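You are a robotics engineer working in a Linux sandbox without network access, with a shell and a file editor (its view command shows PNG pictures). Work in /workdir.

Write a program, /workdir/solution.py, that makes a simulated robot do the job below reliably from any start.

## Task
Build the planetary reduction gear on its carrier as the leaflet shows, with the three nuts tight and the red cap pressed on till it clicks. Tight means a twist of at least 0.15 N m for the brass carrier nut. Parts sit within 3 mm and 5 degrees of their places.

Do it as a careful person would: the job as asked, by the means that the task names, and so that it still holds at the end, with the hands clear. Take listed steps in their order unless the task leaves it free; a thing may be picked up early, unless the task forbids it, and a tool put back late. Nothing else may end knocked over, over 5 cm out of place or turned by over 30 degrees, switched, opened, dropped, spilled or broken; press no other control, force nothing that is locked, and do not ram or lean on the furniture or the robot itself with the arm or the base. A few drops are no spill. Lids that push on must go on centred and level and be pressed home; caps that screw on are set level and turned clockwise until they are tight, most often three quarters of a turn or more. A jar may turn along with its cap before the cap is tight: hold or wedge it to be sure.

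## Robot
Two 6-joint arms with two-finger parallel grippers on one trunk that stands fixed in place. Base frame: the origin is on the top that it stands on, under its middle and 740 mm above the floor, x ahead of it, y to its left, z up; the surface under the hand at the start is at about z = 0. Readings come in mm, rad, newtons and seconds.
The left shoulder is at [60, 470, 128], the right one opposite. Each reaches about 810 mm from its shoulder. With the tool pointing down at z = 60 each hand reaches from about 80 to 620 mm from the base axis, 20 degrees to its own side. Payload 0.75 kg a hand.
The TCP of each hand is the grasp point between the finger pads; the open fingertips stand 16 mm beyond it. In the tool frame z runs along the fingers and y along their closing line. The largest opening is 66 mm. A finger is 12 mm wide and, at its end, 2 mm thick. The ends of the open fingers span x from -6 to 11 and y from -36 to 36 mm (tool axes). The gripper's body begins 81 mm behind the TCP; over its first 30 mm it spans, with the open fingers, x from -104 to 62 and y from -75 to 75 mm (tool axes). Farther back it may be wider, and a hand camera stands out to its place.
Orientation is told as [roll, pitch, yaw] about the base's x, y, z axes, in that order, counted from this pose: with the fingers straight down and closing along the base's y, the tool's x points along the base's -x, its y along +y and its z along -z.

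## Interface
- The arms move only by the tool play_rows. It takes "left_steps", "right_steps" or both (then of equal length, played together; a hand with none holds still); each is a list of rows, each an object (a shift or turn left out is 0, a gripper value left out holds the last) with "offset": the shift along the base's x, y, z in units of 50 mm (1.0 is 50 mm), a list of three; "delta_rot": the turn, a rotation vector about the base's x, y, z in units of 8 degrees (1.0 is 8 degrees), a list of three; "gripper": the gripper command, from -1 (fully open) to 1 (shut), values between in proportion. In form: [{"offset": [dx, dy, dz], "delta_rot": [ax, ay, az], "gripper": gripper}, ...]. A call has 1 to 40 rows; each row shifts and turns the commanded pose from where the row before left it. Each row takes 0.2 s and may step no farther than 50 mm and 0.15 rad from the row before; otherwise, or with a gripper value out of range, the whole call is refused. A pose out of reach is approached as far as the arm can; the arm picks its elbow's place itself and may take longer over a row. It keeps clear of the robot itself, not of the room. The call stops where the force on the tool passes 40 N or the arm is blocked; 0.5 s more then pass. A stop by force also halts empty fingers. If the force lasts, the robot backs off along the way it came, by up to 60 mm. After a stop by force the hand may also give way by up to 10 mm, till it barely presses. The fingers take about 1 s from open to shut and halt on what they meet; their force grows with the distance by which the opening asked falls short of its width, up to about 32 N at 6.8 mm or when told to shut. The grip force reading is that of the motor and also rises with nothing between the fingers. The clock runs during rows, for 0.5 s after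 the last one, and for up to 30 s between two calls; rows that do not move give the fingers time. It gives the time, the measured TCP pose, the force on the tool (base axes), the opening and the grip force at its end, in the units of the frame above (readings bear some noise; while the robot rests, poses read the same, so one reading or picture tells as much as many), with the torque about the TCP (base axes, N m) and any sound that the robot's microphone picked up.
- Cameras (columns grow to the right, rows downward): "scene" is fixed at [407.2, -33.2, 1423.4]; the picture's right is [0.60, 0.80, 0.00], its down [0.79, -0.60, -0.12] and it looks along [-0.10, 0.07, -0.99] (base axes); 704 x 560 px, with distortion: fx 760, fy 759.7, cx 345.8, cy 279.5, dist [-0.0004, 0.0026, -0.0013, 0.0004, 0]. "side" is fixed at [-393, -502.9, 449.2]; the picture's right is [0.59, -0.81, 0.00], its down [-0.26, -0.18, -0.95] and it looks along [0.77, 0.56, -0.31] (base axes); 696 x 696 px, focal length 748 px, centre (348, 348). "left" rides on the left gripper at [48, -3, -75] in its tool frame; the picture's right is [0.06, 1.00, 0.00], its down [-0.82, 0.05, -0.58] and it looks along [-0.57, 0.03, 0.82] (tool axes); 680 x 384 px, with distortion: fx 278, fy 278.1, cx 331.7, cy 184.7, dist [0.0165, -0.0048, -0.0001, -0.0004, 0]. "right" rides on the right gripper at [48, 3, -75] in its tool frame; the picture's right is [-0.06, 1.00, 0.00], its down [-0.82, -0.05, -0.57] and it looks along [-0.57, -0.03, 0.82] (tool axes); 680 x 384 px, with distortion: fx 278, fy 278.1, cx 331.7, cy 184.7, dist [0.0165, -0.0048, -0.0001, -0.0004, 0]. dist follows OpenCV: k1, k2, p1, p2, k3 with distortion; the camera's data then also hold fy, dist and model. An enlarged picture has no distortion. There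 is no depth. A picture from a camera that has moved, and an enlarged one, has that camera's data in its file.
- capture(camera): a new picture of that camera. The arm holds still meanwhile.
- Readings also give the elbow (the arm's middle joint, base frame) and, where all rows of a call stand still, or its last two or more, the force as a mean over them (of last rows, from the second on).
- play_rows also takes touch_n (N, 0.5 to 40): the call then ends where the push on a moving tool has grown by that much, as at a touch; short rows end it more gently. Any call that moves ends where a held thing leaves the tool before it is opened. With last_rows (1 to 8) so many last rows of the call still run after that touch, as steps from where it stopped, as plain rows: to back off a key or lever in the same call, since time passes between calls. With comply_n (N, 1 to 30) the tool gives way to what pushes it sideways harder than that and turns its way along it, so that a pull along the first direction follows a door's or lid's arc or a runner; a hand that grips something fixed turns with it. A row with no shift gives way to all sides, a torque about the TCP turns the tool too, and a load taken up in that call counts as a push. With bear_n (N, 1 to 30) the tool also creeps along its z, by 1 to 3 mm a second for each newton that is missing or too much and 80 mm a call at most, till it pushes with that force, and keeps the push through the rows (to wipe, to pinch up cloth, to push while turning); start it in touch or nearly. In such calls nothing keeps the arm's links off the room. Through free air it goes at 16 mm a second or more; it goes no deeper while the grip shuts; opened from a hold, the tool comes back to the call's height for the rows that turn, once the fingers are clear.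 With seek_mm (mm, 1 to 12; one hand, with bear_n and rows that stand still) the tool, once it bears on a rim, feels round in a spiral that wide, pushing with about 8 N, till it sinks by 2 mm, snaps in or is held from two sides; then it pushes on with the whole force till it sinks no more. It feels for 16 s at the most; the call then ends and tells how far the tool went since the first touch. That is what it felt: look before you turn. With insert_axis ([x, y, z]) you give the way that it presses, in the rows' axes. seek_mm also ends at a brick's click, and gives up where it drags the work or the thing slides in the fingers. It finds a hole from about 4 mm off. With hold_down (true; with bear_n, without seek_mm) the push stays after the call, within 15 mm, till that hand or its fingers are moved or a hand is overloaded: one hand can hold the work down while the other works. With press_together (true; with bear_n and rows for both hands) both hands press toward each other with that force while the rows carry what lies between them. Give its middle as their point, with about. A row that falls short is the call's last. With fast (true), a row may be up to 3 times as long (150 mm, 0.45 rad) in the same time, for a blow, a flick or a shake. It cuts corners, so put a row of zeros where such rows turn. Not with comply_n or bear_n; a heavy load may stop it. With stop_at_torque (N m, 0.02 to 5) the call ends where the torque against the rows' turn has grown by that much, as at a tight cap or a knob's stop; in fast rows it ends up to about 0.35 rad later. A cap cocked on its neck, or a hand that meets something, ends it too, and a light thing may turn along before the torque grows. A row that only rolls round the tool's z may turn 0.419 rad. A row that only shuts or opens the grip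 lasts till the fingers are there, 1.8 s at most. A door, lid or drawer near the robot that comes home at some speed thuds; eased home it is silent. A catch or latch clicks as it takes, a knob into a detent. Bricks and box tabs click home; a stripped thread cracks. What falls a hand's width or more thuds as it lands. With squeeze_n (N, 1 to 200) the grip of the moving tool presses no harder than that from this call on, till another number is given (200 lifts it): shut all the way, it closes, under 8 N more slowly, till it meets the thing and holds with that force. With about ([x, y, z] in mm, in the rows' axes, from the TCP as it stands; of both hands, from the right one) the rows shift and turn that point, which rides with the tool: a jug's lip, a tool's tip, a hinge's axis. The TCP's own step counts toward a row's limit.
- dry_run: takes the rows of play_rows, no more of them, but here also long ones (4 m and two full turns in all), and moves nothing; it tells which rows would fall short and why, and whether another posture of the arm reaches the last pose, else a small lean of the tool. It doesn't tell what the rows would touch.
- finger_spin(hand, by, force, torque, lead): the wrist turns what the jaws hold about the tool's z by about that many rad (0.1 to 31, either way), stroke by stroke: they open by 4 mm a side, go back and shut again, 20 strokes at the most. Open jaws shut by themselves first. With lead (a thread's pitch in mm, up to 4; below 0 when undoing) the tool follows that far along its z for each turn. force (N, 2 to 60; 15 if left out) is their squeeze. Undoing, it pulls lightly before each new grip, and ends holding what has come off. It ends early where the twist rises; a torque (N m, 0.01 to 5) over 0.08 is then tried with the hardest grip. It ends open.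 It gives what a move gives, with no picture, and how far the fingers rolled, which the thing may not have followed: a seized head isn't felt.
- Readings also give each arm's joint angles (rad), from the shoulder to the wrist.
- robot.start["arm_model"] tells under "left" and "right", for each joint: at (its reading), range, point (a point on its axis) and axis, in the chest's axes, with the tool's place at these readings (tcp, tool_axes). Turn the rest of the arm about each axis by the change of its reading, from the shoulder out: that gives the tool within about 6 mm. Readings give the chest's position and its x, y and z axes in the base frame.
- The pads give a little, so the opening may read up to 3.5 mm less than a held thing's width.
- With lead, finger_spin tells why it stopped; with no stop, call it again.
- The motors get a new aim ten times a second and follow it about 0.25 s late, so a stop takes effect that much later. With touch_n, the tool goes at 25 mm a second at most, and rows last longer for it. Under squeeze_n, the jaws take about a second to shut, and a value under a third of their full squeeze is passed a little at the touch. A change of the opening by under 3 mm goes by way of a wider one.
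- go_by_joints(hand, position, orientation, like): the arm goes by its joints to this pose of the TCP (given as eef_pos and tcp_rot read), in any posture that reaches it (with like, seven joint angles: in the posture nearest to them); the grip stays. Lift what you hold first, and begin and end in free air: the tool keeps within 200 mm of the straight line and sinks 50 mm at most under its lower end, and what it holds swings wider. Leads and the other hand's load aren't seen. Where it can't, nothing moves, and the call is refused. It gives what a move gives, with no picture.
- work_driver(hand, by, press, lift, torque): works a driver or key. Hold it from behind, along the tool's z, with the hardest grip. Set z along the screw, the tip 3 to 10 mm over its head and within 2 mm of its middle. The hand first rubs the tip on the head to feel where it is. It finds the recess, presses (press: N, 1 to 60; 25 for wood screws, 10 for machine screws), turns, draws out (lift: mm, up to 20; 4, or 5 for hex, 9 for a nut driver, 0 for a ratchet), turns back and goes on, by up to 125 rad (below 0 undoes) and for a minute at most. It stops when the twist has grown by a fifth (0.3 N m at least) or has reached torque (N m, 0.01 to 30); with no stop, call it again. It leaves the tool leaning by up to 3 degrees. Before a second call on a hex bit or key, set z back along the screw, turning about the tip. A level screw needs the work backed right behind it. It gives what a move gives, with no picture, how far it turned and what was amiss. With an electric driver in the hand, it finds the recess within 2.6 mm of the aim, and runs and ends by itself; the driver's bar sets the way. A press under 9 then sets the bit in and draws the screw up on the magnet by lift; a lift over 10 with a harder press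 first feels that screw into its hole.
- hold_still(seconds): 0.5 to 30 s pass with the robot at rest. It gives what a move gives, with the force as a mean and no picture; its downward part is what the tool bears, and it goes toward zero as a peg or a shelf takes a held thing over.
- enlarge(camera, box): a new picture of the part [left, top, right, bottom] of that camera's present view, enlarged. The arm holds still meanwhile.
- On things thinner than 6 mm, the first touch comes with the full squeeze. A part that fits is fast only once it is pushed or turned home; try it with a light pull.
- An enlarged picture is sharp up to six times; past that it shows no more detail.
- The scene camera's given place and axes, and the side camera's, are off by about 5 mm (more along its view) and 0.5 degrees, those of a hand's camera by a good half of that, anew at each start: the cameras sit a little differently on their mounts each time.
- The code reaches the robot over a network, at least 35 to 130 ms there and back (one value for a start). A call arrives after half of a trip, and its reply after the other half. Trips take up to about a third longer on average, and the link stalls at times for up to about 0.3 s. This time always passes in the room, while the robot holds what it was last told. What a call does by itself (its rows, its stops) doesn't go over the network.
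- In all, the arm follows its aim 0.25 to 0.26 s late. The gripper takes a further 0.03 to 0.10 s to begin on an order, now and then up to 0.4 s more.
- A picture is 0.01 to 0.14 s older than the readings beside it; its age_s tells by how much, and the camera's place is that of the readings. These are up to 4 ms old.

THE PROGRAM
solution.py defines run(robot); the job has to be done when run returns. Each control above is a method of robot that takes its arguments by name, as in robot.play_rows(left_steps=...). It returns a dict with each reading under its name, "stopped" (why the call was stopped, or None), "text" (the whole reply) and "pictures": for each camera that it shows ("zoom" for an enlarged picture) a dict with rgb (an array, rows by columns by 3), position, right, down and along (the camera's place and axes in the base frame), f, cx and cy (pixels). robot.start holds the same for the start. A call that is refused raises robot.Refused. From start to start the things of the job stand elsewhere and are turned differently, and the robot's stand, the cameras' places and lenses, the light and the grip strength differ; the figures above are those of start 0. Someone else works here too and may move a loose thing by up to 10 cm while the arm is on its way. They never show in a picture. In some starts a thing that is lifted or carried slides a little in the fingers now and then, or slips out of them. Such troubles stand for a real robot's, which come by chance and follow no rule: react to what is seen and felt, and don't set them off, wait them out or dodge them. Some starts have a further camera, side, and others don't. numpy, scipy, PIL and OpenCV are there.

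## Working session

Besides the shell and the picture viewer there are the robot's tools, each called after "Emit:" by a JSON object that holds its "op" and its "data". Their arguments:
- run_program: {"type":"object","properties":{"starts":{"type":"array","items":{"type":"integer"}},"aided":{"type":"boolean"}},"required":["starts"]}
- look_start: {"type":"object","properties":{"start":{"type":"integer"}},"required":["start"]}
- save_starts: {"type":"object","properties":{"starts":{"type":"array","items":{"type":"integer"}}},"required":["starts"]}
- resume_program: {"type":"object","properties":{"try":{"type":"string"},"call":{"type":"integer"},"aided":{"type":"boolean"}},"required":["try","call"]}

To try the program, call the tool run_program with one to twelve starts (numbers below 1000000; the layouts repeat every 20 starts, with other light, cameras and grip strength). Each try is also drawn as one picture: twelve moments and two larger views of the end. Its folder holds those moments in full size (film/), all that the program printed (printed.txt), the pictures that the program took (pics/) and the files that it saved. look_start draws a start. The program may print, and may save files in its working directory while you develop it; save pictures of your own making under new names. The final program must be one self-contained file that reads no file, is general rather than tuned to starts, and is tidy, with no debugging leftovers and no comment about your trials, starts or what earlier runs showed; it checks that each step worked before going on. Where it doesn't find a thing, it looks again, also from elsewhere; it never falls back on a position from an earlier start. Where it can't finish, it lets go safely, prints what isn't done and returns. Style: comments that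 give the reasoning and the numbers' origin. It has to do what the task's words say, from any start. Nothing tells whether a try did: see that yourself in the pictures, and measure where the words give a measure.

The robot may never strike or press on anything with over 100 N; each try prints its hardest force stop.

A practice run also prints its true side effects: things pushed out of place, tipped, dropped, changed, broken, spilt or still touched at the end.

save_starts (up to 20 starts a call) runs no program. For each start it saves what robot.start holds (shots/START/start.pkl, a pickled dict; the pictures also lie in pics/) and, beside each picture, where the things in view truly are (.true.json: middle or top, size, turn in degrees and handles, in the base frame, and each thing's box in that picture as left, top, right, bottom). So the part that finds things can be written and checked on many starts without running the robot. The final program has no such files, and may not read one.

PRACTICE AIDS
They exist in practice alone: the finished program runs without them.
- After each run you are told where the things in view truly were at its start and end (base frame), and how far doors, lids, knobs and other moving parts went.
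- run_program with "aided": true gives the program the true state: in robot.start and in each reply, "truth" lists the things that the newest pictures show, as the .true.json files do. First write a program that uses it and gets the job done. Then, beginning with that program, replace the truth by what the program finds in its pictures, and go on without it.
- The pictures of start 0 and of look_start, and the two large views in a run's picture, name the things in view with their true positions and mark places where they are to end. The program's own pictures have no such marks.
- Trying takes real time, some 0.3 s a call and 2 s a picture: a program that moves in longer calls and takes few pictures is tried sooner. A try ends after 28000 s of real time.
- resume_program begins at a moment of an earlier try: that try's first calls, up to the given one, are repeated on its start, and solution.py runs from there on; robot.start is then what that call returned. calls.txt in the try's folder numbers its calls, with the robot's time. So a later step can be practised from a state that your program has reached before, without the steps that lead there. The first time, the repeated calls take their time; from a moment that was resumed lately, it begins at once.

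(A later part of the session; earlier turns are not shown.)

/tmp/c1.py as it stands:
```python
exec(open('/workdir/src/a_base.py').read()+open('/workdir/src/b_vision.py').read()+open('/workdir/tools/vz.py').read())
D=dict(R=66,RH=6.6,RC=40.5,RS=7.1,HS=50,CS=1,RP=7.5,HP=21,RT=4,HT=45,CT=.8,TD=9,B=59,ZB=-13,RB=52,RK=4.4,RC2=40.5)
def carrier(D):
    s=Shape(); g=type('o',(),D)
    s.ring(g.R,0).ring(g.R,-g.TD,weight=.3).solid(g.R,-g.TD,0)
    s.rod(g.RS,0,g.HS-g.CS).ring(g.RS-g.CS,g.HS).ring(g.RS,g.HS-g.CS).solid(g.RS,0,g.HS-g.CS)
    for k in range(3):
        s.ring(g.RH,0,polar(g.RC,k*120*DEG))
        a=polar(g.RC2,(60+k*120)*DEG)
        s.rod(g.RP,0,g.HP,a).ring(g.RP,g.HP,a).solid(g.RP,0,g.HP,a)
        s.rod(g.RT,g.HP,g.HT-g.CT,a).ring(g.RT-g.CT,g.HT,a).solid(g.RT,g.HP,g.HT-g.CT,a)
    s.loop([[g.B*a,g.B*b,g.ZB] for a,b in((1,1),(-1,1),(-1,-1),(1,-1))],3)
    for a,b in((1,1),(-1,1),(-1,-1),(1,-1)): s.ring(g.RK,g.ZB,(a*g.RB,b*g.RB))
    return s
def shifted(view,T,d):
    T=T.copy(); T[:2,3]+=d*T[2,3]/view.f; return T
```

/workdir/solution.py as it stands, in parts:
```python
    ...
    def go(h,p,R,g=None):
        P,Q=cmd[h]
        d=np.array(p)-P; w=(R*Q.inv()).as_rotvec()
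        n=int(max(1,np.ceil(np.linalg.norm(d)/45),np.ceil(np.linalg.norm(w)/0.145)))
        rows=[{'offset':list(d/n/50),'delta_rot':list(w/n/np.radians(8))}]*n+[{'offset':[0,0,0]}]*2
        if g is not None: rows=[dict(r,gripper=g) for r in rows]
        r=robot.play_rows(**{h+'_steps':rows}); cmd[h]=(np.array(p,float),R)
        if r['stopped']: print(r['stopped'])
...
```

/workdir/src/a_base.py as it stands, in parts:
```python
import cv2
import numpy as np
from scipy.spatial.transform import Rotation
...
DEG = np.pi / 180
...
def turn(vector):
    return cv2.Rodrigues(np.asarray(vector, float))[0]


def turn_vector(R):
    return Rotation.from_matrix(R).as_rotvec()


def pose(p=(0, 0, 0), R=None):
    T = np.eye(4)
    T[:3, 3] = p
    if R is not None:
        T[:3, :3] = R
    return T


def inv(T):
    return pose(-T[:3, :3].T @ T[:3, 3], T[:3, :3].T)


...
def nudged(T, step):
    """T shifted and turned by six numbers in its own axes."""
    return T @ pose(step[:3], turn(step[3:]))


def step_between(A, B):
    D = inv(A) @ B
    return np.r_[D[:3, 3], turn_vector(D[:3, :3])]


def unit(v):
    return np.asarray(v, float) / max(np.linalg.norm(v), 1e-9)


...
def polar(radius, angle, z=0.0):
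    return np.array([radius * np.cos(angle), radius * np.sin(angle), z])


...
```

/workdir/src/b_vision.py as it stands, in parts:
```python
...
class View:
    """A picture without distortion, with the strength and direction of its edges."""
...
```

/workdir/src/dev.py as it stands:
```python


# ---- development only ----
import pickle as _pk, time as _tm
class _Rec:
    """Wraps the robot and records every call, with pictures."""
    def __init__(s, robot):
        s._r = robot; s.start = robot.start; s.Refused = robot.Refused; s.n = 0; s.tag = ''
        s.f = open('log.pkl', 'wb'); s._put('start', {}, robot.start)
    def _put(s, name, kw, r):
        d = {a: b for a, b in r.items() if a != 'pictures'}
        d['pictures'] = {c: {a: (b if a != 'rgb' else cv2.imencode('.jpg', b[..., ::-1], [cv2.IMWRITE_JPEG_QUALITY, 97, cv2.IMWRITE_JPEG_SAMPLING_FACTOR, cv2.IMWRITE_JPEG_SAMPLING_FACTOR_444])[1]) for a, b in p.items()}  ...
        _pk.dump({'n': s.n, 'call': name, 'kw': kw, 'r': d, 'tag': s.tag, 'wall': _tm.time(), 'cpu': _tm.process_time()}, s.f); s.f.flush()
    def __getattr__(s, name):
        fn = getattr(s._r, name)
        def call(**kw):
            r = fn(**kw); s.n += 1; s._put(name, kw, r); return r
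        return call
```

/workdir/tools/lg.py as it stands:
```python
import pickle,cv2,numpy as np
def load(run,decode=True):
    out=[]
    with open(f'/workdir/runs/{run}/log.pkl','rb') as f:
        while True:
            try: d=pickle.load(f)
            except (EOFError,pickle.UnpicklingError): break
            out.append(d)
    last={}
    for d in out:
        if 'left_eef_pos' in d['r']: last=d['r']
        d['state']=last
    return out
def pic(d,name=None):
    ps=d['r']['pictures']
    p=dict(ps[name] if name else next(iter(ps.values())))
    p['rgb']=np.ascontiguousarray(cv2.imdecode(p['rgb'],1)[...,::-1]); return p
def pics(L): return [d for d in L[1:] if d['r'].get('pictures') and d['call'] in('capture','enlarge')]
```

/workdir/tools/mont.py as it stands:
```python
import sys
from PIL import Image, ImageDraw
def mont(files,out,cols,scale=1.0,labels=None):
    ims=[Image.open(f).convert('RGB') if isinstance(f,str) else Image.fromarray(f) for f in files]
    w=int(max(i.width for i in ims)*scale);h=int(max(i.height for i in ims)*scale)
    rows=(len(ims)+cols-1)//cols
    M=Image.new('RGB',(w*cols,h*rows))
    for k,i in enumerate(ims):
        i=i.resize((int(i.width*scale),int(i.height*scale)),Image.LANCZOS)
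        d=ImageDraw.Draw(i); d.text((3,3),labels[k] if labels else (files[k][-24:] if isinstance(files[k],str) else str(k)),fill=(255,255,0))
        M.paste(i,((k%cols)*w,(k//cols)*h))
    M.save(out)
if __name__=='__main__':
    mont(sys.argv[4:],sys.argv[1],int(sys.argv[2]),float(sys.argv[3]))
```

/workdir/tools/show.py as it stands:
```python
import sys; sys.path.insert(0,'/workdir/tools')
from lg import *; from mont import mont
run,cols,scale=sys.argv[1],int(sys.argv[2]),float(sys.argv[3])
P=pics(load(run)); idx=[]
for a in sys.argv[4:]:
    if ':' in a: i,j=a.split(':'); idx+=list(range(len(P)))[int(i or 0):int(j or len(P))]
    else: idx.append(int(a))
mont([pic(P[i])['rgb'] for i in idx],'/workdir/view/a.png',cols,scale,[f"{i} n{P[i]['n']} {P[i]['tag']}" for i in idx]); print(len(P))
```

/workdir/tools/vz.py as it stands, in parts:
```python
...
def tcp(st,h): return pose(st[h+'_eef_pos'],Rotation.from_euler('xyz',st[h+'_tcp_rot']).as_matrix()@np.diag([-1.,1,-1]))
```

View /workdir/view/a.png

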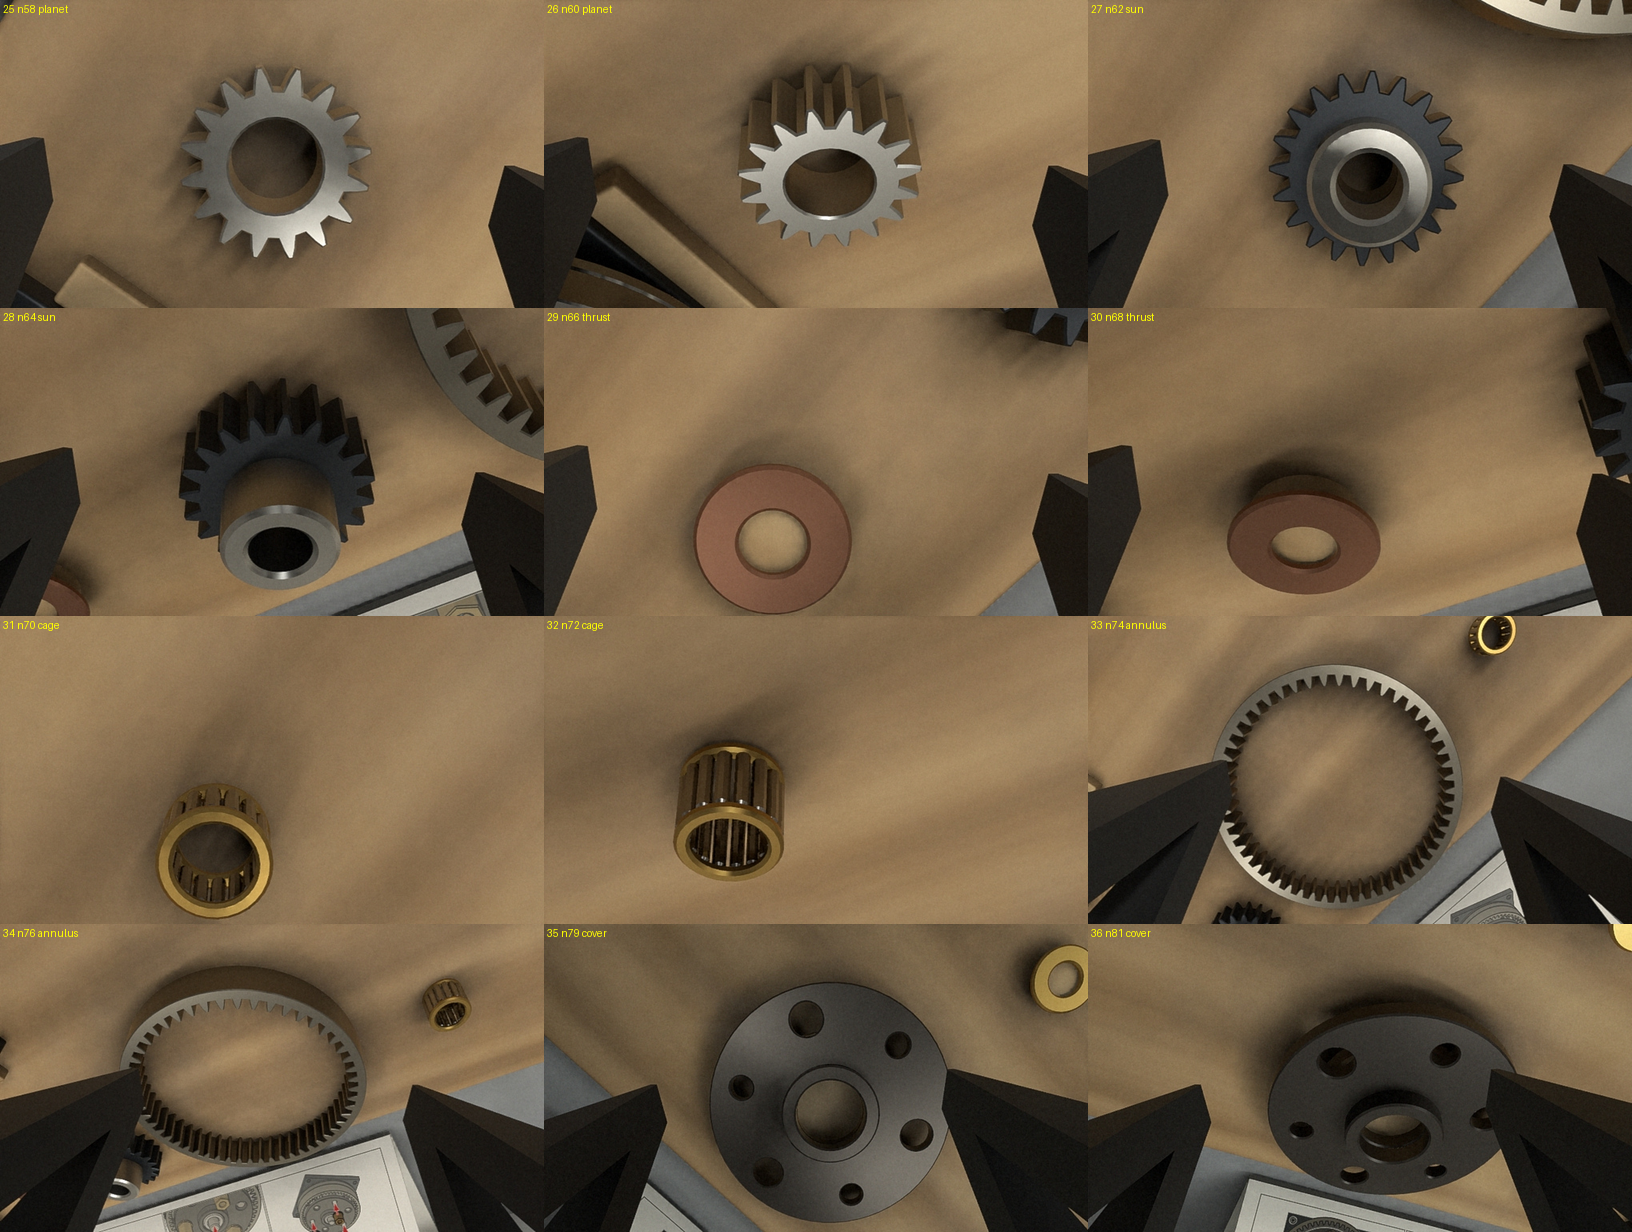

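```bash
cd /workdir; python tools/show.py 005_start4 3 0.8 37:49 12 14 22
```

```text
53
```

View /workdir/view/a.png

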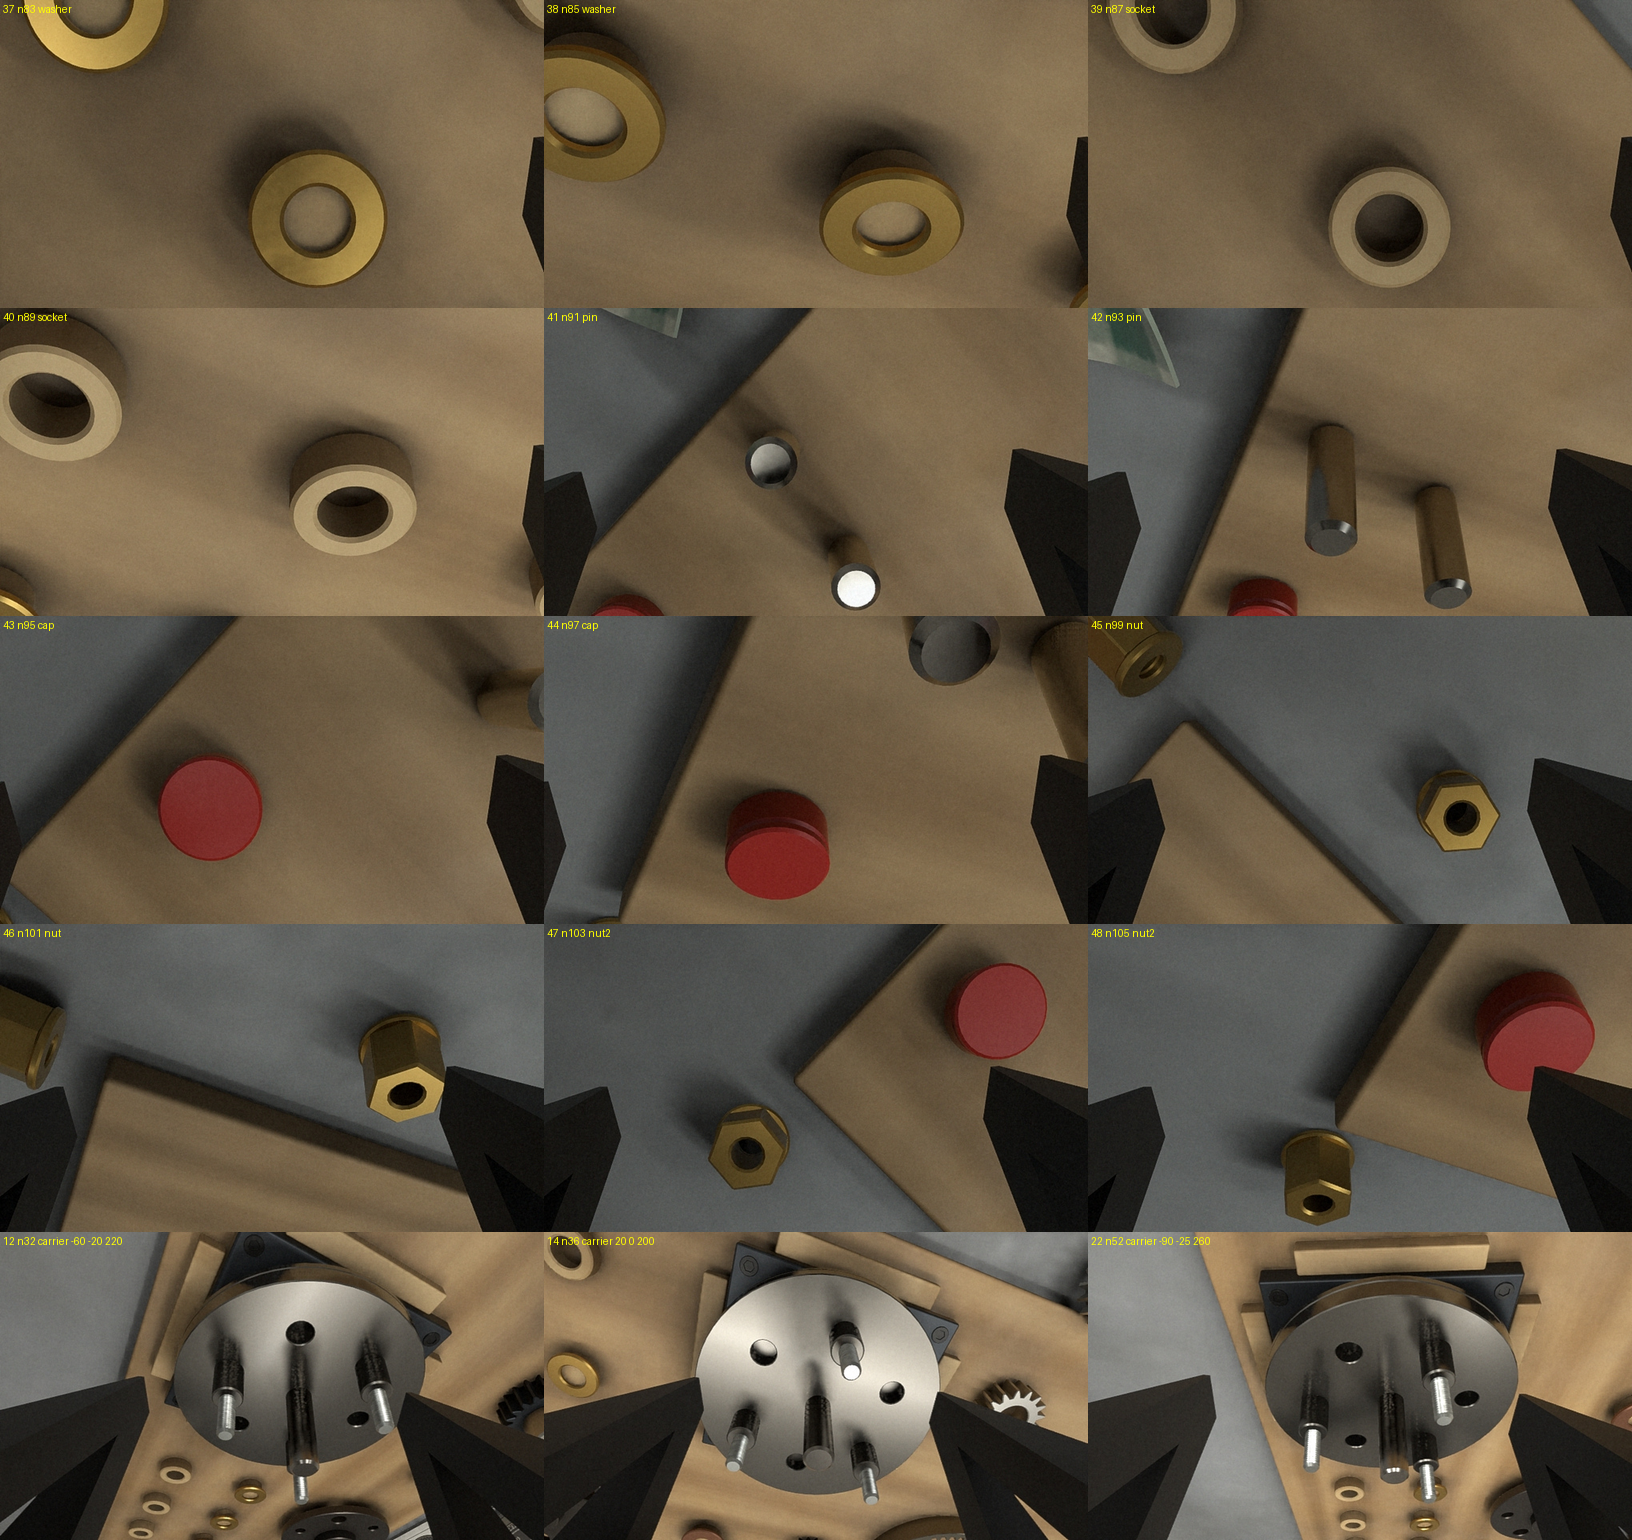

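```bash
cd /workdir; python tools/show.py 005_start4 2 0.9 49:53; python tools/mont.py view/b.png 2 1.0 start0/pics/000_side.png start0/pics/000_left.png; python - <<'E'
import json,glob,numpy as np,pickle
s=pickle.load(open('/workdir/shots/0/start.pkl','rb'))
for k,v in s['arm_model']['left'].items(): print(k,np.round(v,3).tolist())
print([k for k in s])
print(json.load(open(glob.glob('/workdir/shots/0/**/*.true.json',recursive=True)[0])).__repr__()[:700])
E
```

```text
53
at [0.934, 0.457, 0.0, 0.875, 0.001, 1.833, 0.927]
range [[-3.054, 3.054], [-1.815, 1.222], [0.0, 0.0], [0.035, 3.107], [-3.054, 3.054], [-1.833, 2.199], [-3.054, 3.054]]
point [[60.0, 470.0, -48.0], [60.0, 470.0, 0.0], [60.0, 470.0, 0.0], [170.5, 320.7, 243.0], [286.1, 164.6, 290.4], [343.9, 86.5, 314.1], [342.4, 88.4, 209.4]]
axis [[0.0, 0.0, -1.0], [0.804, 0.595, 0.0], [0.0, 0.0, 0.0], [0.804, 0.595, 0.0], [-0.578, 0.781, -0.237], [0.804, 0.595, -0.001], [0.014, -0.018, 1.0]]Traceback (most recent call last):
  File "<stdin>", line 3, in <module>
    return _wrapfunc(a, 'round', decimals=decimals, out=out)
    return _wrapit(obj, method, *args, **kwds)
    result = getattr(arr, method)(*args, **kwds)
numpy._core._exceptions._UFuncOutputCastingError: Cannot cast ufunc 'multiply' output from dtype('float64') to dtype('bool') with casting rule 'same_kind'
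```

View /workdir/view/a.png

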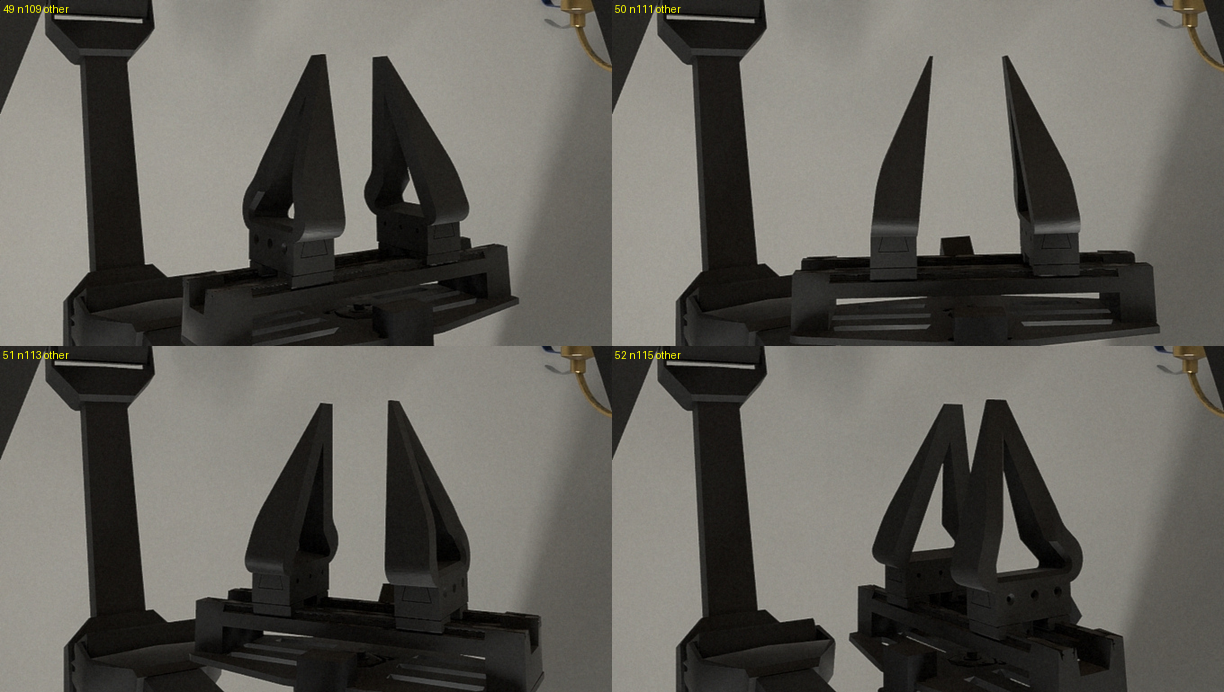

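View /workdir/view/b.png

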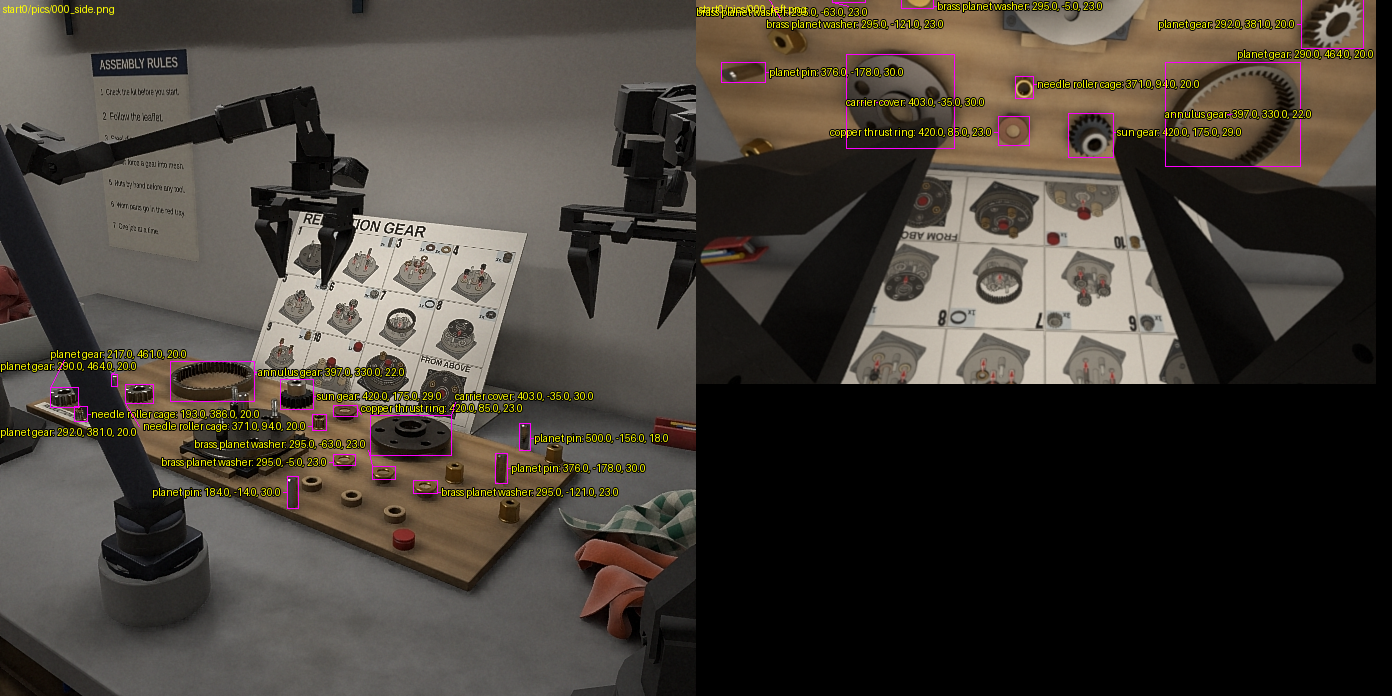

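```bash
cd /workdir; ls shots/0 shots/0/*/ | head -30; python - <<'E'
import json,glob,numpy as np,pickle
s=pickle.load(open('/workdir/shots/0/start.pkl','rb'))
print({k:v for k,v in s['arm_model']['left'].items() if k not in('at','range','point','axis')})
print([k for k in s])
f=sorted(glob.glob('/workdir/shots/0/**/*.true.json',recursive=True)); print(f)
print(json.load(open(f[0])).__repr__()[:900])
E
```

```text
shots/0:
pics
start.pkl

shots/0/pics/:
000_left.json
000_left.png
000_left.true.json
000_right.json
000_right.png
000_right.true.json
000_scene.json
000_scene.png
000_scene.true.json
000_side.json
000_side.png
000_side.true.json
{'slides': [False, False, False, False, False, False, False], 'tcp': [341.1, 90.2, 114.5], 'tool_axes': [[-0.9999, 0.0053, 0.0137], [0.0055, 0.9998, 0.0184], [-0.0136, 0.0185, -0.9997]]}
['stopped', 'text', 'clock', 'left_eef_pos', 'left_tcp_rot', 'left_contact_force', 'left_wrist_torque', 'left_grip_width', 'left_grip_force', 'left_joint angles', 'left_elbow', 'right_eef_pos', 'right_tcp_rot', 'right_contact_force', 'right_wrist_torque', 'right_grip_width', 'right_grip_force', 'right_joint angles', 'right_elbow', 'chest position', 'chest axes', 'pictures', 'arm_model']
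['/workdir/shots/0/pics/000_left.true.json', '/workdir/shots/0/pics/000_right.true.json', '/workdir/shots/0/pics/000_scene.true.json', '/workdir/shots/0/pics/000_side.true.json']
{'time_s': 0.0, 'things': [{'name': 'planet pin', 'centre': [500.0, -156.0, 18.0], 'size': [12.0, 12.0, 36.0], 'yaw': 43.0, 'tilt': 0, 'foot_top_z': [0.0, 36.0]}, {'name': 'brass planet washer', 'centre': [295.0, -5.0, 23.0], 'size': [27.0, 27.0, 3.0], 'yaw': -90.0, 'tilt': 0, 'foot_top_z': [21.0, 24.0], 'box': [205, -16, 237, 8]}, {'name': 'needle roller cage', 'centre': [193.0, 386.0, 20.0], 'size': [18.0, 18.0, 16.0], 'yaw': 65.0, 'tilt': 0, 'foot_top_z': [12.0, 28.0]}, {'name': 'planet gear', 'centre': [290.0, 464.0, 20.0], 'size': [40.0, 40.0, 16.0], 'yaw': 129.0, 'tilt': 0, 'foot_top_z': [12.0, 28.0], 'box': [683, 32, 687, 48]}, {'name': 'planet pin', 'centre': [184.0, -14.0, 30.0], 'size': [12.0, 12.0, 36.0], 'yaw': 88.0, 'tilt': 0, 'foot_top_z': [12.0, 48.0]}, {'name': 'brass planet washer', 'centre': [295.0, -63.0, 23.0], 'size': [27.0, 27.0, 3.0], 'yaw': -90.0, 'tilt': 0, 'foot
```

```bash
cd /workdir; cat > tools/truth.py <<'E'
import json,glob,numpy as np
def truth(k):
    T={}
    for f in sorted(glob.glob(f'/workdir/shots/{k%20}/pics/*.true.json')):
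        for t in json.load(open(f))['things']: T[(t['name'],tuple(t['centre']))]=t
    return list(T.values())
SH={'planet pin':'pin','brass planet washer':'washer','needle roller cage':'cage','planet gear':'planet','copper thrust ring':'thrust','sun gear':'sun','annulus gear':'annulus','carrier cover':'cover'}
E
python - <<'E'
import sys; sys.path.insert(0,'/workdir/tools')
from truth import *
for k in range(20):
    T=truth(k); c=[t for t in T if t['name']=='carrier cover'][0]; o=np.array(c['centre'][:2])-[403,-85]
    s=f"{k} off{o.astype(int).tolist()} cy{int(c['yaw'])} "
    for n in('pin','cage','planet','sun','annulus'):
        s+=n+':'+' '.join(f"({int(t['centre'][0]-o[0])},{int(t['centre'][1]-o[1])},{int(t['foot_top_z'][0])}{'' if t['tilt']<2 else '/'+str(t['tilt'])})" for t in T if SH[t['name']]==n)+' '
    print(s)
print({(SH[t['name']],tuple(t['size'])) for k in range(20) for t in truth(k)})
E
```

```text
0 off[0, 50] cy-90 pin:(500,-206,0) (184,-64,12) (376,-228,12) cage:(193,336,12) (371,44,12) (154,201,-3/90) planet:(290,414,12) (292,331,12) (217,411,12) sun:(420,125,12) annulus:(397,280,12) 
1 off[50, 0] cy-90 pin:(185,258,12) (429,-314,-1/90) (237,-214,12) cage:(413,189,12) (135,264,0) (295,218,12) planet:(231,183,12) (210,308,12) (149,160,0) sun:(420,125,12) annulus:(345,393,12) 
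2 off[50, 50] cy-90 pin:(199,-281,12) (149,-216,0) (156,-140,-1/90) cage:(212,284,12) (374,108,12) (428,91,12) planet:(134,-81,0) (152,411,0) (227,459,-4/28) sun:(163,227,-4/24) annulus:(397,280,12) 
3 off[50, 50] cy-90 pin:(409,-266,12) (275,-241,12) (514,-159,0) cage:(230,363,12) (318,177,12) (353,9,12) planet:(200,458,-2/30) (170,327,-3/39) (163,239,-1/25) sun:(405,121,12) annulus:(397,280,12) 
4 off[0, 0] cy-90 pin:(362,-235,12) (355,-270,12) (512,-171,0) cage:(288,310,12) (328,388,12) (403,345,12) planet:(158,215,-3/20) (163,310,-3/25) (239,198,12) sun:(420,125,12) annulus:(401,236,12) 
5 off[0, 50] cy-90 pin:(259,-29,12) (168,-2,0) (164,-247,0) cage:(215,432,12) (192,397,12) (235,234,12) planet:(143,152,0) (271,319,12) (420,121,12) sun:(324,395,12) annulus:(397,280,12) 
6 off[50, 0] cy-90 pin:(154,-230,-1/90) (132,-102,0) (145,114,0) cage:(460,155,12) (314,412,12) (155,289,0) planet:(180,450,-4/32) (277,332,12) (406,386,12) sun:(205,221,12) annulus:(397,280,12) 
7 off[0, 0] cy-90 pin:(202,-316,0) (155,73,0) (199,-133,12) cage:(212,428,12) (358,142,12) (334,422,12) planet:(264,258,12) (190,276,12) (168,197,-3/32) sun:(435,170,12) annulus:(397,280,12) 
8 off[50, 50] cy-90 pin:(152,0,0) (205,-198,12) (313,-227,12) cage:(450,188,12) (155,113,0) (241,446,12) planet:(359,412,12) (184,409,12) (285,382,12) sun:(148,51,0) annulus:(397,280,12) 
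9 off[50, 50] cy-90 pin:(400,-308,0/90) (185,-275,12) (147,43,0/90) cage:(368,144,12) (208,340,12) (255,440,12) planet:(162,337,0/24) (153,273,0) (186,429,12) sun:(420,125,12) annulus:(390,239,12) 
10 off[50, 50] cy-90 pin:(176,-73,12) (164,148,0) (175,-304,0) cage:(203,277,12) (265,403,12) (205,382,12) planet:(146,256,0) (142,324,0) (375,381,12) sun:(384,170,12) annulus:(397,280,12) 
11 off[50, 50] cy-90 pin:(403,-271,12) (140,16,-1/90) (218,-275,12) cage:(213,303,12) (161,266,-3/90) (385,407,12) planet:(149,187,0) (292,424,12) (211,448,12) sun:(229,205,12) annulus:(397,280,12) 
12 off[0, 0] cy-90 pin:(257,-252,12) (135,-115,0) (328,-105,12) cage:(220,358,12) (363,37,12) (297,280,12) planet:(322,386,12) (198,455,-2/38) (136,86,0) sun:(375,117,12) annulus:(397,280,12) 
13 off[0, 0] cy-90 pin:(464,-212,12) (185,202,12) (422,-180,12) cage:(197,-14,12) (339,175,12) (185,313,12) planet:(136,73,0) (301,401,12) (239,319,12) sun:(435,139,12) annulus:(397,280,12) 
14 off[50, 50] cy-90 pin:(141,255,0) (158,84,0/90) (497,-181,0) cage:(367,408,12) (201,442,12) (160,29,0) planet:(262,224,12) (296,397,12) (154,388,0) sun:(448,138,12) annulus:(397,280,12) 
15 off[50, 50] cy-90 pin:(380,-278,12) (144,27,0) (153,-9,0) cage:(157,112,0) (163,354,0) (152,234,0) planet:(292,439,12) (292,229,12) (186,447,12) sun:(396,169,12) annulus:(397,280,12) 
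16 off[0, 0] cy-90 pin:(359,212,12) (200,-74,12) (252,-20,12) cage:(160,363,0) (308,222,12) (412,174,12) planet:(207,425,12) (153,117,0) (167,225,-2/30) sun:(390,93,12) annulus:(424,375,12) 
17 off[50, 50] cy-90 pin:(230,-242,12) (402,-161,12) (463,-240,12) cage:(351,141,12) (303,416,12) (164,428,0) planet:(131,205,0) (144,318,0) (218,207,12) sun:(291,324,12) annulus:(397,280,12) 
18 off[50, 50] cy-90 pin:(258,-85,12) (456,6,12) (272,-297,0) cage:(368,101,12) (307,383,12) (185,252,12) planet:(148,55,0) (173,445,-2/31) (183,316,12) sun:(420,125,12) annulus:(397,280,12) 
19 off[50, 0] cy-90 pin:(497,-162,0) (361,-280,12) (156,-35,0/90) cage:(131,197,0) (139,3,0) (351,119,12) planet:(143,107,0) (338,408,12) (258,392,12) sun:(420,125,12) annulus:(397,280,12) 
{('planet', (40.0, 40.0, 16.0)), ('thrust', (35.0, 35.0, 3.0)), ('sun', (49.0, 49.0, 34.0)), ('cage', (18.0, 18.0, 16.0)), ('annulus', (132.0, 130.0, 19.0)), ('cover', (108.0, 106.0, 18.0)), ('washer', (27.0, 27.0, 3.0)), ('pin', (12.0, 12.0, 36.0))}
```

```bash
cd /workdir; python - <<'E'
import re
s=open('src/a_base.py').read()
s=s.replace('''def turn_vector(R):''','''def about_z(a):
    c, s = math.cos(a), math.sin(a)
    return np.array([[c, -s, 0], [s, c, 0], [0, 0, 1]])


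def about_y(a):
    c, s = math.cos(a), math.sin(a)
    return np.array([[c, 0, s], [0, 1, 0], [-s, 0, c]])


def turn_vector(R):''')
s=s.replace('''import cv2
''','''import math

import cv2
''',1)
s=s.replace('''def unit(v):''','''def carried(T):
    """Takes a small step of a frame to the step of a frame that rides on it at T."""
    back = T[:3, :3].T
    return np.block([[back, back @ np.cross(np.eye(3), T[:3, 3]).T], [np.zeros((3, 3)), back]])


def between(A, B, share):
    step = share * step_between(A, B)
    return nudged(A, step)


def unit(v):''')
open('src/a_base.py','w').write(s)
E
cat > src/d_arm.py <<'E'


# --------------------------------------------------------------------------------------------
# An arm: its true pose from its readings, and moves that allow for its soft, sticky joints
# --------------------------------------------------------------------------------------------

DOWN = np.diag([-1.0, 1.0, -1.0])  # the tool's axes at roll = pitch = yaw = 0
TIP = np.array([3.4, 0.0, 16.0])   # the middle between the fingertips, in the tool's axes
WIDEST = 66.0


class Arm:
    """Joints are counted as: heading, upper arm from upright, elbow bend, roll, pitch, spin."""

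    def __init__(self, robot, side):
        self.robot, self.side = robot, side
        start = robot.start
        model = start['arm_model'][side]
        shoulder, elbow, wrist = np.array(model['point'])[[1, 3, 5]]
        self.shoulder = shoulder + start['chest position']
        self.lengths = np.linalg.norm([elbow - shoulder, wrist - elbow, model['tcp'] - wrist], axis=1)
        crook = math.acos(unit(elbow - shoulder)[2]) - model['at'][1]  # the upper arm isn't straight
        self.limits = np.array(model['range'])[[0, 1, 3, 4, 5, 6]] + np.outer([0, crook, -crook, 0, 0, 0], [1, 1])
        self.take_in(start)
        self.drawn_mount = inv(self.frames(self.q)[0]) @ camera_pose(start['pictures'][side])
        self.errors = np.zeros(15)  # six joint zeros, the give of three joints, the camera's seat
        self.aim = self.q.copy()    # the joint command
        self.lean = np.zeros(6)     # the way that each joint last moved
        # Per joint, command less reading = a constant + friction + sag; learnt while moving.
        self.lag = np.c_[np.zeros(6), [5, 11, 10, 3, 4.5, 6], [0, -13, -13, 0, -3, 0]] / 1000
        self.doubt = np.tile(np.diag([0.02, 0.003, 0.004]) ** 2, (6, 1, 1))
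        self.opening = self.width

    def frames(self, q):
        """The tool's pose, and each joint's axis and a point on it."""
        waist = about_z(q[0])
        upper = waist @ about_y(q[1])
        fore = upper @ about_y(q[2])
        rolled = fore @ about_z(q[3])
        tool = rolled @ about_y(q[4]) @ about_z(q[5])
        elbow = self.shoulder + self.lengths[0] * upper[:, 2]
        wrist = elbow + self.lengths[1] * fore[:, 2]
        return (pose(wrist + self.lengths[2] * tool[:, 2], tool),
                np.array([Z, waist[:, 1], waist[:, 1], fore[:, 2], rolled[:, 1], tool[:, 2]]),
                np.array([self.shoulder, self.shoulder, elbow, wrist, wrist, wrist]))

    def angles(self, T):
        """The joints, elbow up, that put the tool at T or stretch toward it."""
        a, b, c = self.lengths
        x, y, z = T[:3, 3] - c * T[:3, 2] - self.shoulder
        out = math.hypot(x, y)
        bend = math.acos(min(1.0, max(-1.0, (out * out + z * z - a * a - b * b) / (2 * a * b))))
        upper = math.atan2(out, z) - math.atan2(b * math.sin(bend), a + b * math.cos(bend))
        W = (about_z(math.atan2(y, x)) @ about_y(upper + bend)).T @ T[:3, :3]
        return np.array([math.atan2(y, x), upper, bend, math.atan2(W[1, 2], W[0, 2]),
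                         math.acos(min(1.0, max(-1.0, W[2, 2]))), math.atan2(W[2, 1], -W[2, 0])])

    def weights(self, q):
        """The arm's own weight on each joint, as a share of about the most that it gets."""
        fore = math.sin(q[1] + q[2])
        hand = fore * math.cos(q[4]) + math.cos(q[1] + q[2]) * math.sin(q[4]) * math.cos(q[3])
        return np.array([0, 0.55 * math.sin(q[1]) + 0.55 * fore + 0.15 * hand, fore + 0.3 * hand,
                         -fore * math.sin(q[4]) * math.sin(q[3]),
                         math.cos(q[1] + q[2]) * math.sin(q[4]) + fore * math.cos(q[4]) * math.cos(q[3]), 0])

    def true_angles(self, q):
        give = np.zeros(6)
        give[[1, 2, 4]] = self.errors[6:9]
        return q + self.errors[:6] + give * self.weights(q)

    def tool(self, q=None):
        """Where the tool truly is."""
        return self.frames(self.true_angles(self.q if q is None else q))[0]

    def solve(self, T):
        """The readings at which the tool is truly at T."""
        true = q = self.angles(T)
        for _ in range(3):
            q = q + true - self.true_angles(q)
        return q

    def slack(self, q):
        """How far (rad) q keeps from the joints' ends, a straight elbow and a straight wrist."""
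        return min((q - self.limits[:, 0]).min(), (self.limits[:, 1] - q).min(), q[2] - 0.35, q[4] - 0.2,
                   2.0 - abs(q[3]))

    @property
    def mount(self):
        return nudged(self.drawn_mount, self.errors[9:])

    def take_in(self, reply):
        self.reply = reply
        R = Rotation.from_euler('xyz', reply[self.side + '_tcp_rot']).as_matrix() @ DOWN
        self.q = self.angles(pose(reply[self.side + '_eef_pos'], R))
        self.width = reply[self.side + '_grip_width']
        self.force = np.array(reply.get(self.side + '_mean force', reply[self.side + '_contact_force']))

    def causes(self, q, lean):
        return np.c_[np.ones(6), lean, self.weights(q)]

    def command(self, q, lean):
        return q + (self.lag * self.causes(q, lean)).sum(1)

    def learn(self, moved):
        """A Kalman step for the joints that slid to rest in free air."""
        causes = self.causes(self.q, self.lean)
        for j in np.flatnonzero(moved):
            self.doubt[j, 0, 0] += 0.0007 ** 2
            gain = self.doubt[j] @ causes[j] / (causes[j] @ self.doubt[j] @ causes[j] + 0.0012 ** 2)
            self.lag[j] += gain * (self.aim[j] - self.q[j] - self.lag[j] @ causes[j])
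            self.doubt[j] -= np.outer(gain, causes[j] @ self.doubt[j])

    def lose_aim(self):
        """The robot has set its command by itself, to about where the arm is."""
        self.lean = np.zeros(6)
        self.aim = self.command(self.q, self.lean)
        self.doubt[:, 0, 0] += 0.015 ** 2

    def send(self, aims, opening=None, **options):
        """Plays joint commands as rows; tells why the robot stopped, if it did."""
        rows, ends = [], []
        last = self.frames(self.aim)[0]
        for aim in aims:
            T = self.frames(aim)[0]
            shift, spin = T[:3, 3] - last[:3, 3], turn_vector(T[:3, :3] @ last[:3, :3].T)
            parts = int(max(np.linalg.norm(shift) / 49, np.linalg.norm(spin) / 0.148)) + 1
            rows += [{'offset': list(shift / parts / 50), 'delta_rot': list(spin / parts / (8 * DEG))}] * parts
            ends += [aim] * parts
            last = T
        if opening is not None:
            self.opening = opening
            rows[0] = dict(rows[0], gripper=float(np.clip(1 - 2 * opening / WIDEST, -1, 1)))
        for first in range(0, len(rows), 40):
            self.take_in(self.robot.play_rows(**{self.side + '_steps': rows[first:first + 40]}, **options))
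            if self.reply['stopped']:
                self.lose_aim()
                return self.reply['stopped']
        self.aim = ends[-1]
        return None

    def leg(self, start, end, straight, speed):
        """Joint readings, one a row, that ease from start to end; speed is in mm a row."""
        A, B = self.tool(start), self.tool(end)
        step = step_between(A, B)
        turned = max(np.linalg.norm(step[3:]), np.abs(end - start).max())
        rows = max(np.linalg.norm(step[:3]) / speed, turned / min(0.135, speed / 200))
        pace = np.minimum(np.arange(1, int(rows) + 4), 3.0)
        pace = np.minimum(pace, pace[::-1] - 0.5)
        shares = np.cumsum(pace) / pace.sum()
        if straight:
            return [self.solve(nudged(A, share * step)) for share in shares[:-1]] + [end]
        return [start + share * (end - start) for share in shares]

    def follow(self, path, free=True, **options):
        """Leads each joint by its friction in the way that it has to go."""
        aims, last, run = [], self.q, np.zeros(6)
        for q in path:
            step = q - last
            lean = np.where(np.abs(step) > 1e-5, np.sign(step), self.lean)
            run = np.where(lean == self.lean, run, 0) + np.abs(step)
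            self.lean, last = lean, q
            aims.append(self.command(q, lean))
        stopped = self.send(aims + aims[-1:], **options)
        if free and not stopped:
            self.learn(run > 0.012)
        return stopped

    def move(self, T, speed=30.0, straight=True, **options):
        return self.follow(self.leg(self.q, self.solve(T), straight, speed), **options)

    def grip(self, opening, **options):
        self.send([self.aim], opening, **options)
E
cat > /tmp/exp.py <<'E'
def camera_pose(picture):
    axes = np.array([picture['right'], picture['down'], picture['along']], float).T
    return pose(picture['position'], Rotation.from_matrix(axes).as_matrix())
def run(robot):
    import pickle
    robot=_Rec(robot); rng=np.random.default_rng(1); log=[]
    arms=[Arm(robot,s) for s in('left','right')]
    def rec(a,tag,goal): log.append((a.side,tag,goal,a.q.copy(),a.aim.copy(),a.lean.copy(),a.lag.copy(),a.weights(a.q),(a.tool()[:3,3]-a.tool(goal)[:3,3]),a.reply['stopped']))
    for a,sg,n in((arms[0],1,16),(arms[1],-1,8)):
        for k in range(n):
            while True:
                r=rng.uniform(200,570); h=rng.uniform(-1.2,0)*sg; p=a.shoulder*[1,1,0]+polar(r,h,170)
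                R=about_z(h+rng.uniform(-1,1))@about_y(rng.choice([0,0,.5,-.5]))@DOWN
                if p[0]<400 and p[0]>220 and a.slack(a.solve(pose(p,R)))>.05 and a.slack(a.solve(pose(p-80*Z,R)))>.05: break
            T=pose(p,R); a.move(T,40,False); rec(a,'far',a.solve(T))
            T=pose(p-60*Z,R); a.move(T,20); rec(a,'down',a.solve(T))
            T=pose(p-72*Z+rng.normal(0,1.5,3),R); a.move(T,4); rec(a,'near',a.solve(T))
            for i in range(2): a.follow([a.solve(T)]*2); rec(a,'fix%d'%i,a.solve(T))
            T=pose(T[:3,3]-6*Z,R); a.move(T,2); rec(a,'in',a.solve(T))
            T=pose(p,R); a.move(T,30); rec(a,'up',a.solve(T))
        T=pose([300,400*sg,240],DOWN); a.move(T,40,False)
    pickle.dump(log,open('fr.pkl','wb'))
E
cat src/a_base.py src/d_arm.py /tmp/exp.py src/dev.py > solution.py; python -c "
exec(open('solution.py').read())
import pickle
class R: start=pickle.load(open('shots/0/start.pkl','rb'))
for s in('left','right'):
    a=Arm(R,s); print(a.q,R.start[s+'_joint angles'],a.lengths,a.limits.T,a.tool()[:3,3],a.drawn_mount)
A=pose([1,2,3],turn([.1,.2,.3]));T=pose([10,-20,30],turn([.5,.2,-.3]));s=np.array([1,2,3,.1,.2,.3])*1e-4
print(step_between(A@T,nudged(A,s)@T),carried(T)@s)
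"
```

```text
[-9.33927727e-01  6.51745835e-01  6.80997512e-01  1.68928077e-04
  1.83244909e+00 -9.28752949e-01] [0.934, 0.457, 0.0, 0.874, 0.0, 1.834, 0.927] [305.85901981 299.95401314 199.65392558] [[-3.05433    -1.61908057 -0.16114943 -3.05433    -1.8326     -3.05433   ]
 [ 3.05433     1.41778943  2.91063057  3.05433     2.19911     3.05433   ]] [341.1  90.2 242.5] [[ 5.91480996e-02 -8.16637872e-01 -5.74111564e-01  4.81478623e+01]
 [ 9.98249024e-01  4.87466566e-02  3.35059734e-02 -2.09597211e+00]
 [ 6.23772380e-04 -5.75088123e-01  8.18091231e-01 -7.57868739e+01]
 [ 0.00000000e+00  0.00000000e+00  0.00000000e+00  1.00000000e+00]]
[ 0.48333544  0.26035241  1.24379557 -0.00194824  1.65759946  0.47809259] [0.482, 0.066, 0.0, 1.436, 0.0, 1.66, 0.476] [305.93329338 300.00753324 199.74428653] [[-3.05433    -1.61919862 -0.16103138 -3.05433    -1.8326     -3.05433   ]
 [ 3.05433     1.41767138  2.91074862  3.05433     2.19911     3.05433   ]] [ 391.6 -296.6  244.1] [[-6.09469840e-02 -8.17492660e-01 -5.72705174e-01  4.79653092e+01]
 [ 9.98140209e-01 -5.06407686e-02 -3.39357485e-02  3.60494441e+00]
 [-1.26000492e-03 -5.73708344e-01  8.19058697e-01 -7.53397206e+01]
 [ 0.00000000e+00  0.00000000e+00  0.00000000e+00  1.00000000e+00]]
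[ 1.19757532e-03  5.51819105e-04 -3.61803910e-05 -3.09490033e-06
  3.32002845e-05  1.69753558e-05] [ 1.19758061e-03  5.51808997e-04 -3.61596571e-05 -3.09490033e-06
  3.32002845e-05  1.69753558e-05]
```

```bash
cd /workdir; python - <<'E'
exec(open('/tmp/c1.py').read())
for run in('4','24'):
    L=load('005_start'+run); P=pics(L)
    for h,ids in(('left',range(10,35)),('right',range(35,49))):
        M0=inv(tcp(L[0]['r'],h))@View(pic(L[0],h)).read
        S=np.array([step_between(M0,inv(tcp(P[i]['state'],h))@View(pic(P[i])).read) for i in ids])*[1,1,1,1000,1000,1000]
        print(run,h,M0[:3,3],S.mean(0),S.std(0))
p=pic(P[12]); print({k:v for k,v in p.items() if k!='rgb'})
E
```

```text
4 left [ 48.01  -2.06 -75.91] [-0.77 -0.16 -0.07  0.76  0.01 -0.55] [0.43 0.34 0.19 0.86 0.83 0.81]
4 right [ 48.11   3.31 -75.47] [ 0.5   0.38  0.21 -1.2  -0.05  0.5 ] [0.08 0.12 0.15 0.62 0.66 0.49]
24 left [ 47.73  -2.23 -75.79] [-0.57 -0.24 -0.19  0.35 -0.62  1.04] [0.47 0.33 0.23 0.73 0.93 0.59]
24 right [ 48.41   3.54 -75.21] [ 0.21  0.76  0.38 -0.68  0.46 -0.56] [0.15 0.22 0.25 0.72 0.84 0.48]
{'position': array([171.4, 206.4, 191.1]), 'right': array([ 0.84,  0.55, -0.02]), 'down': array([ 0.34, -0.49,  0.81]), 'along': array([ 0.43, -0.68, -0.59]), 'f': 491.4, 'cx': 345.0, 'cy': 287.1, 'age_s': 0.019}
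```

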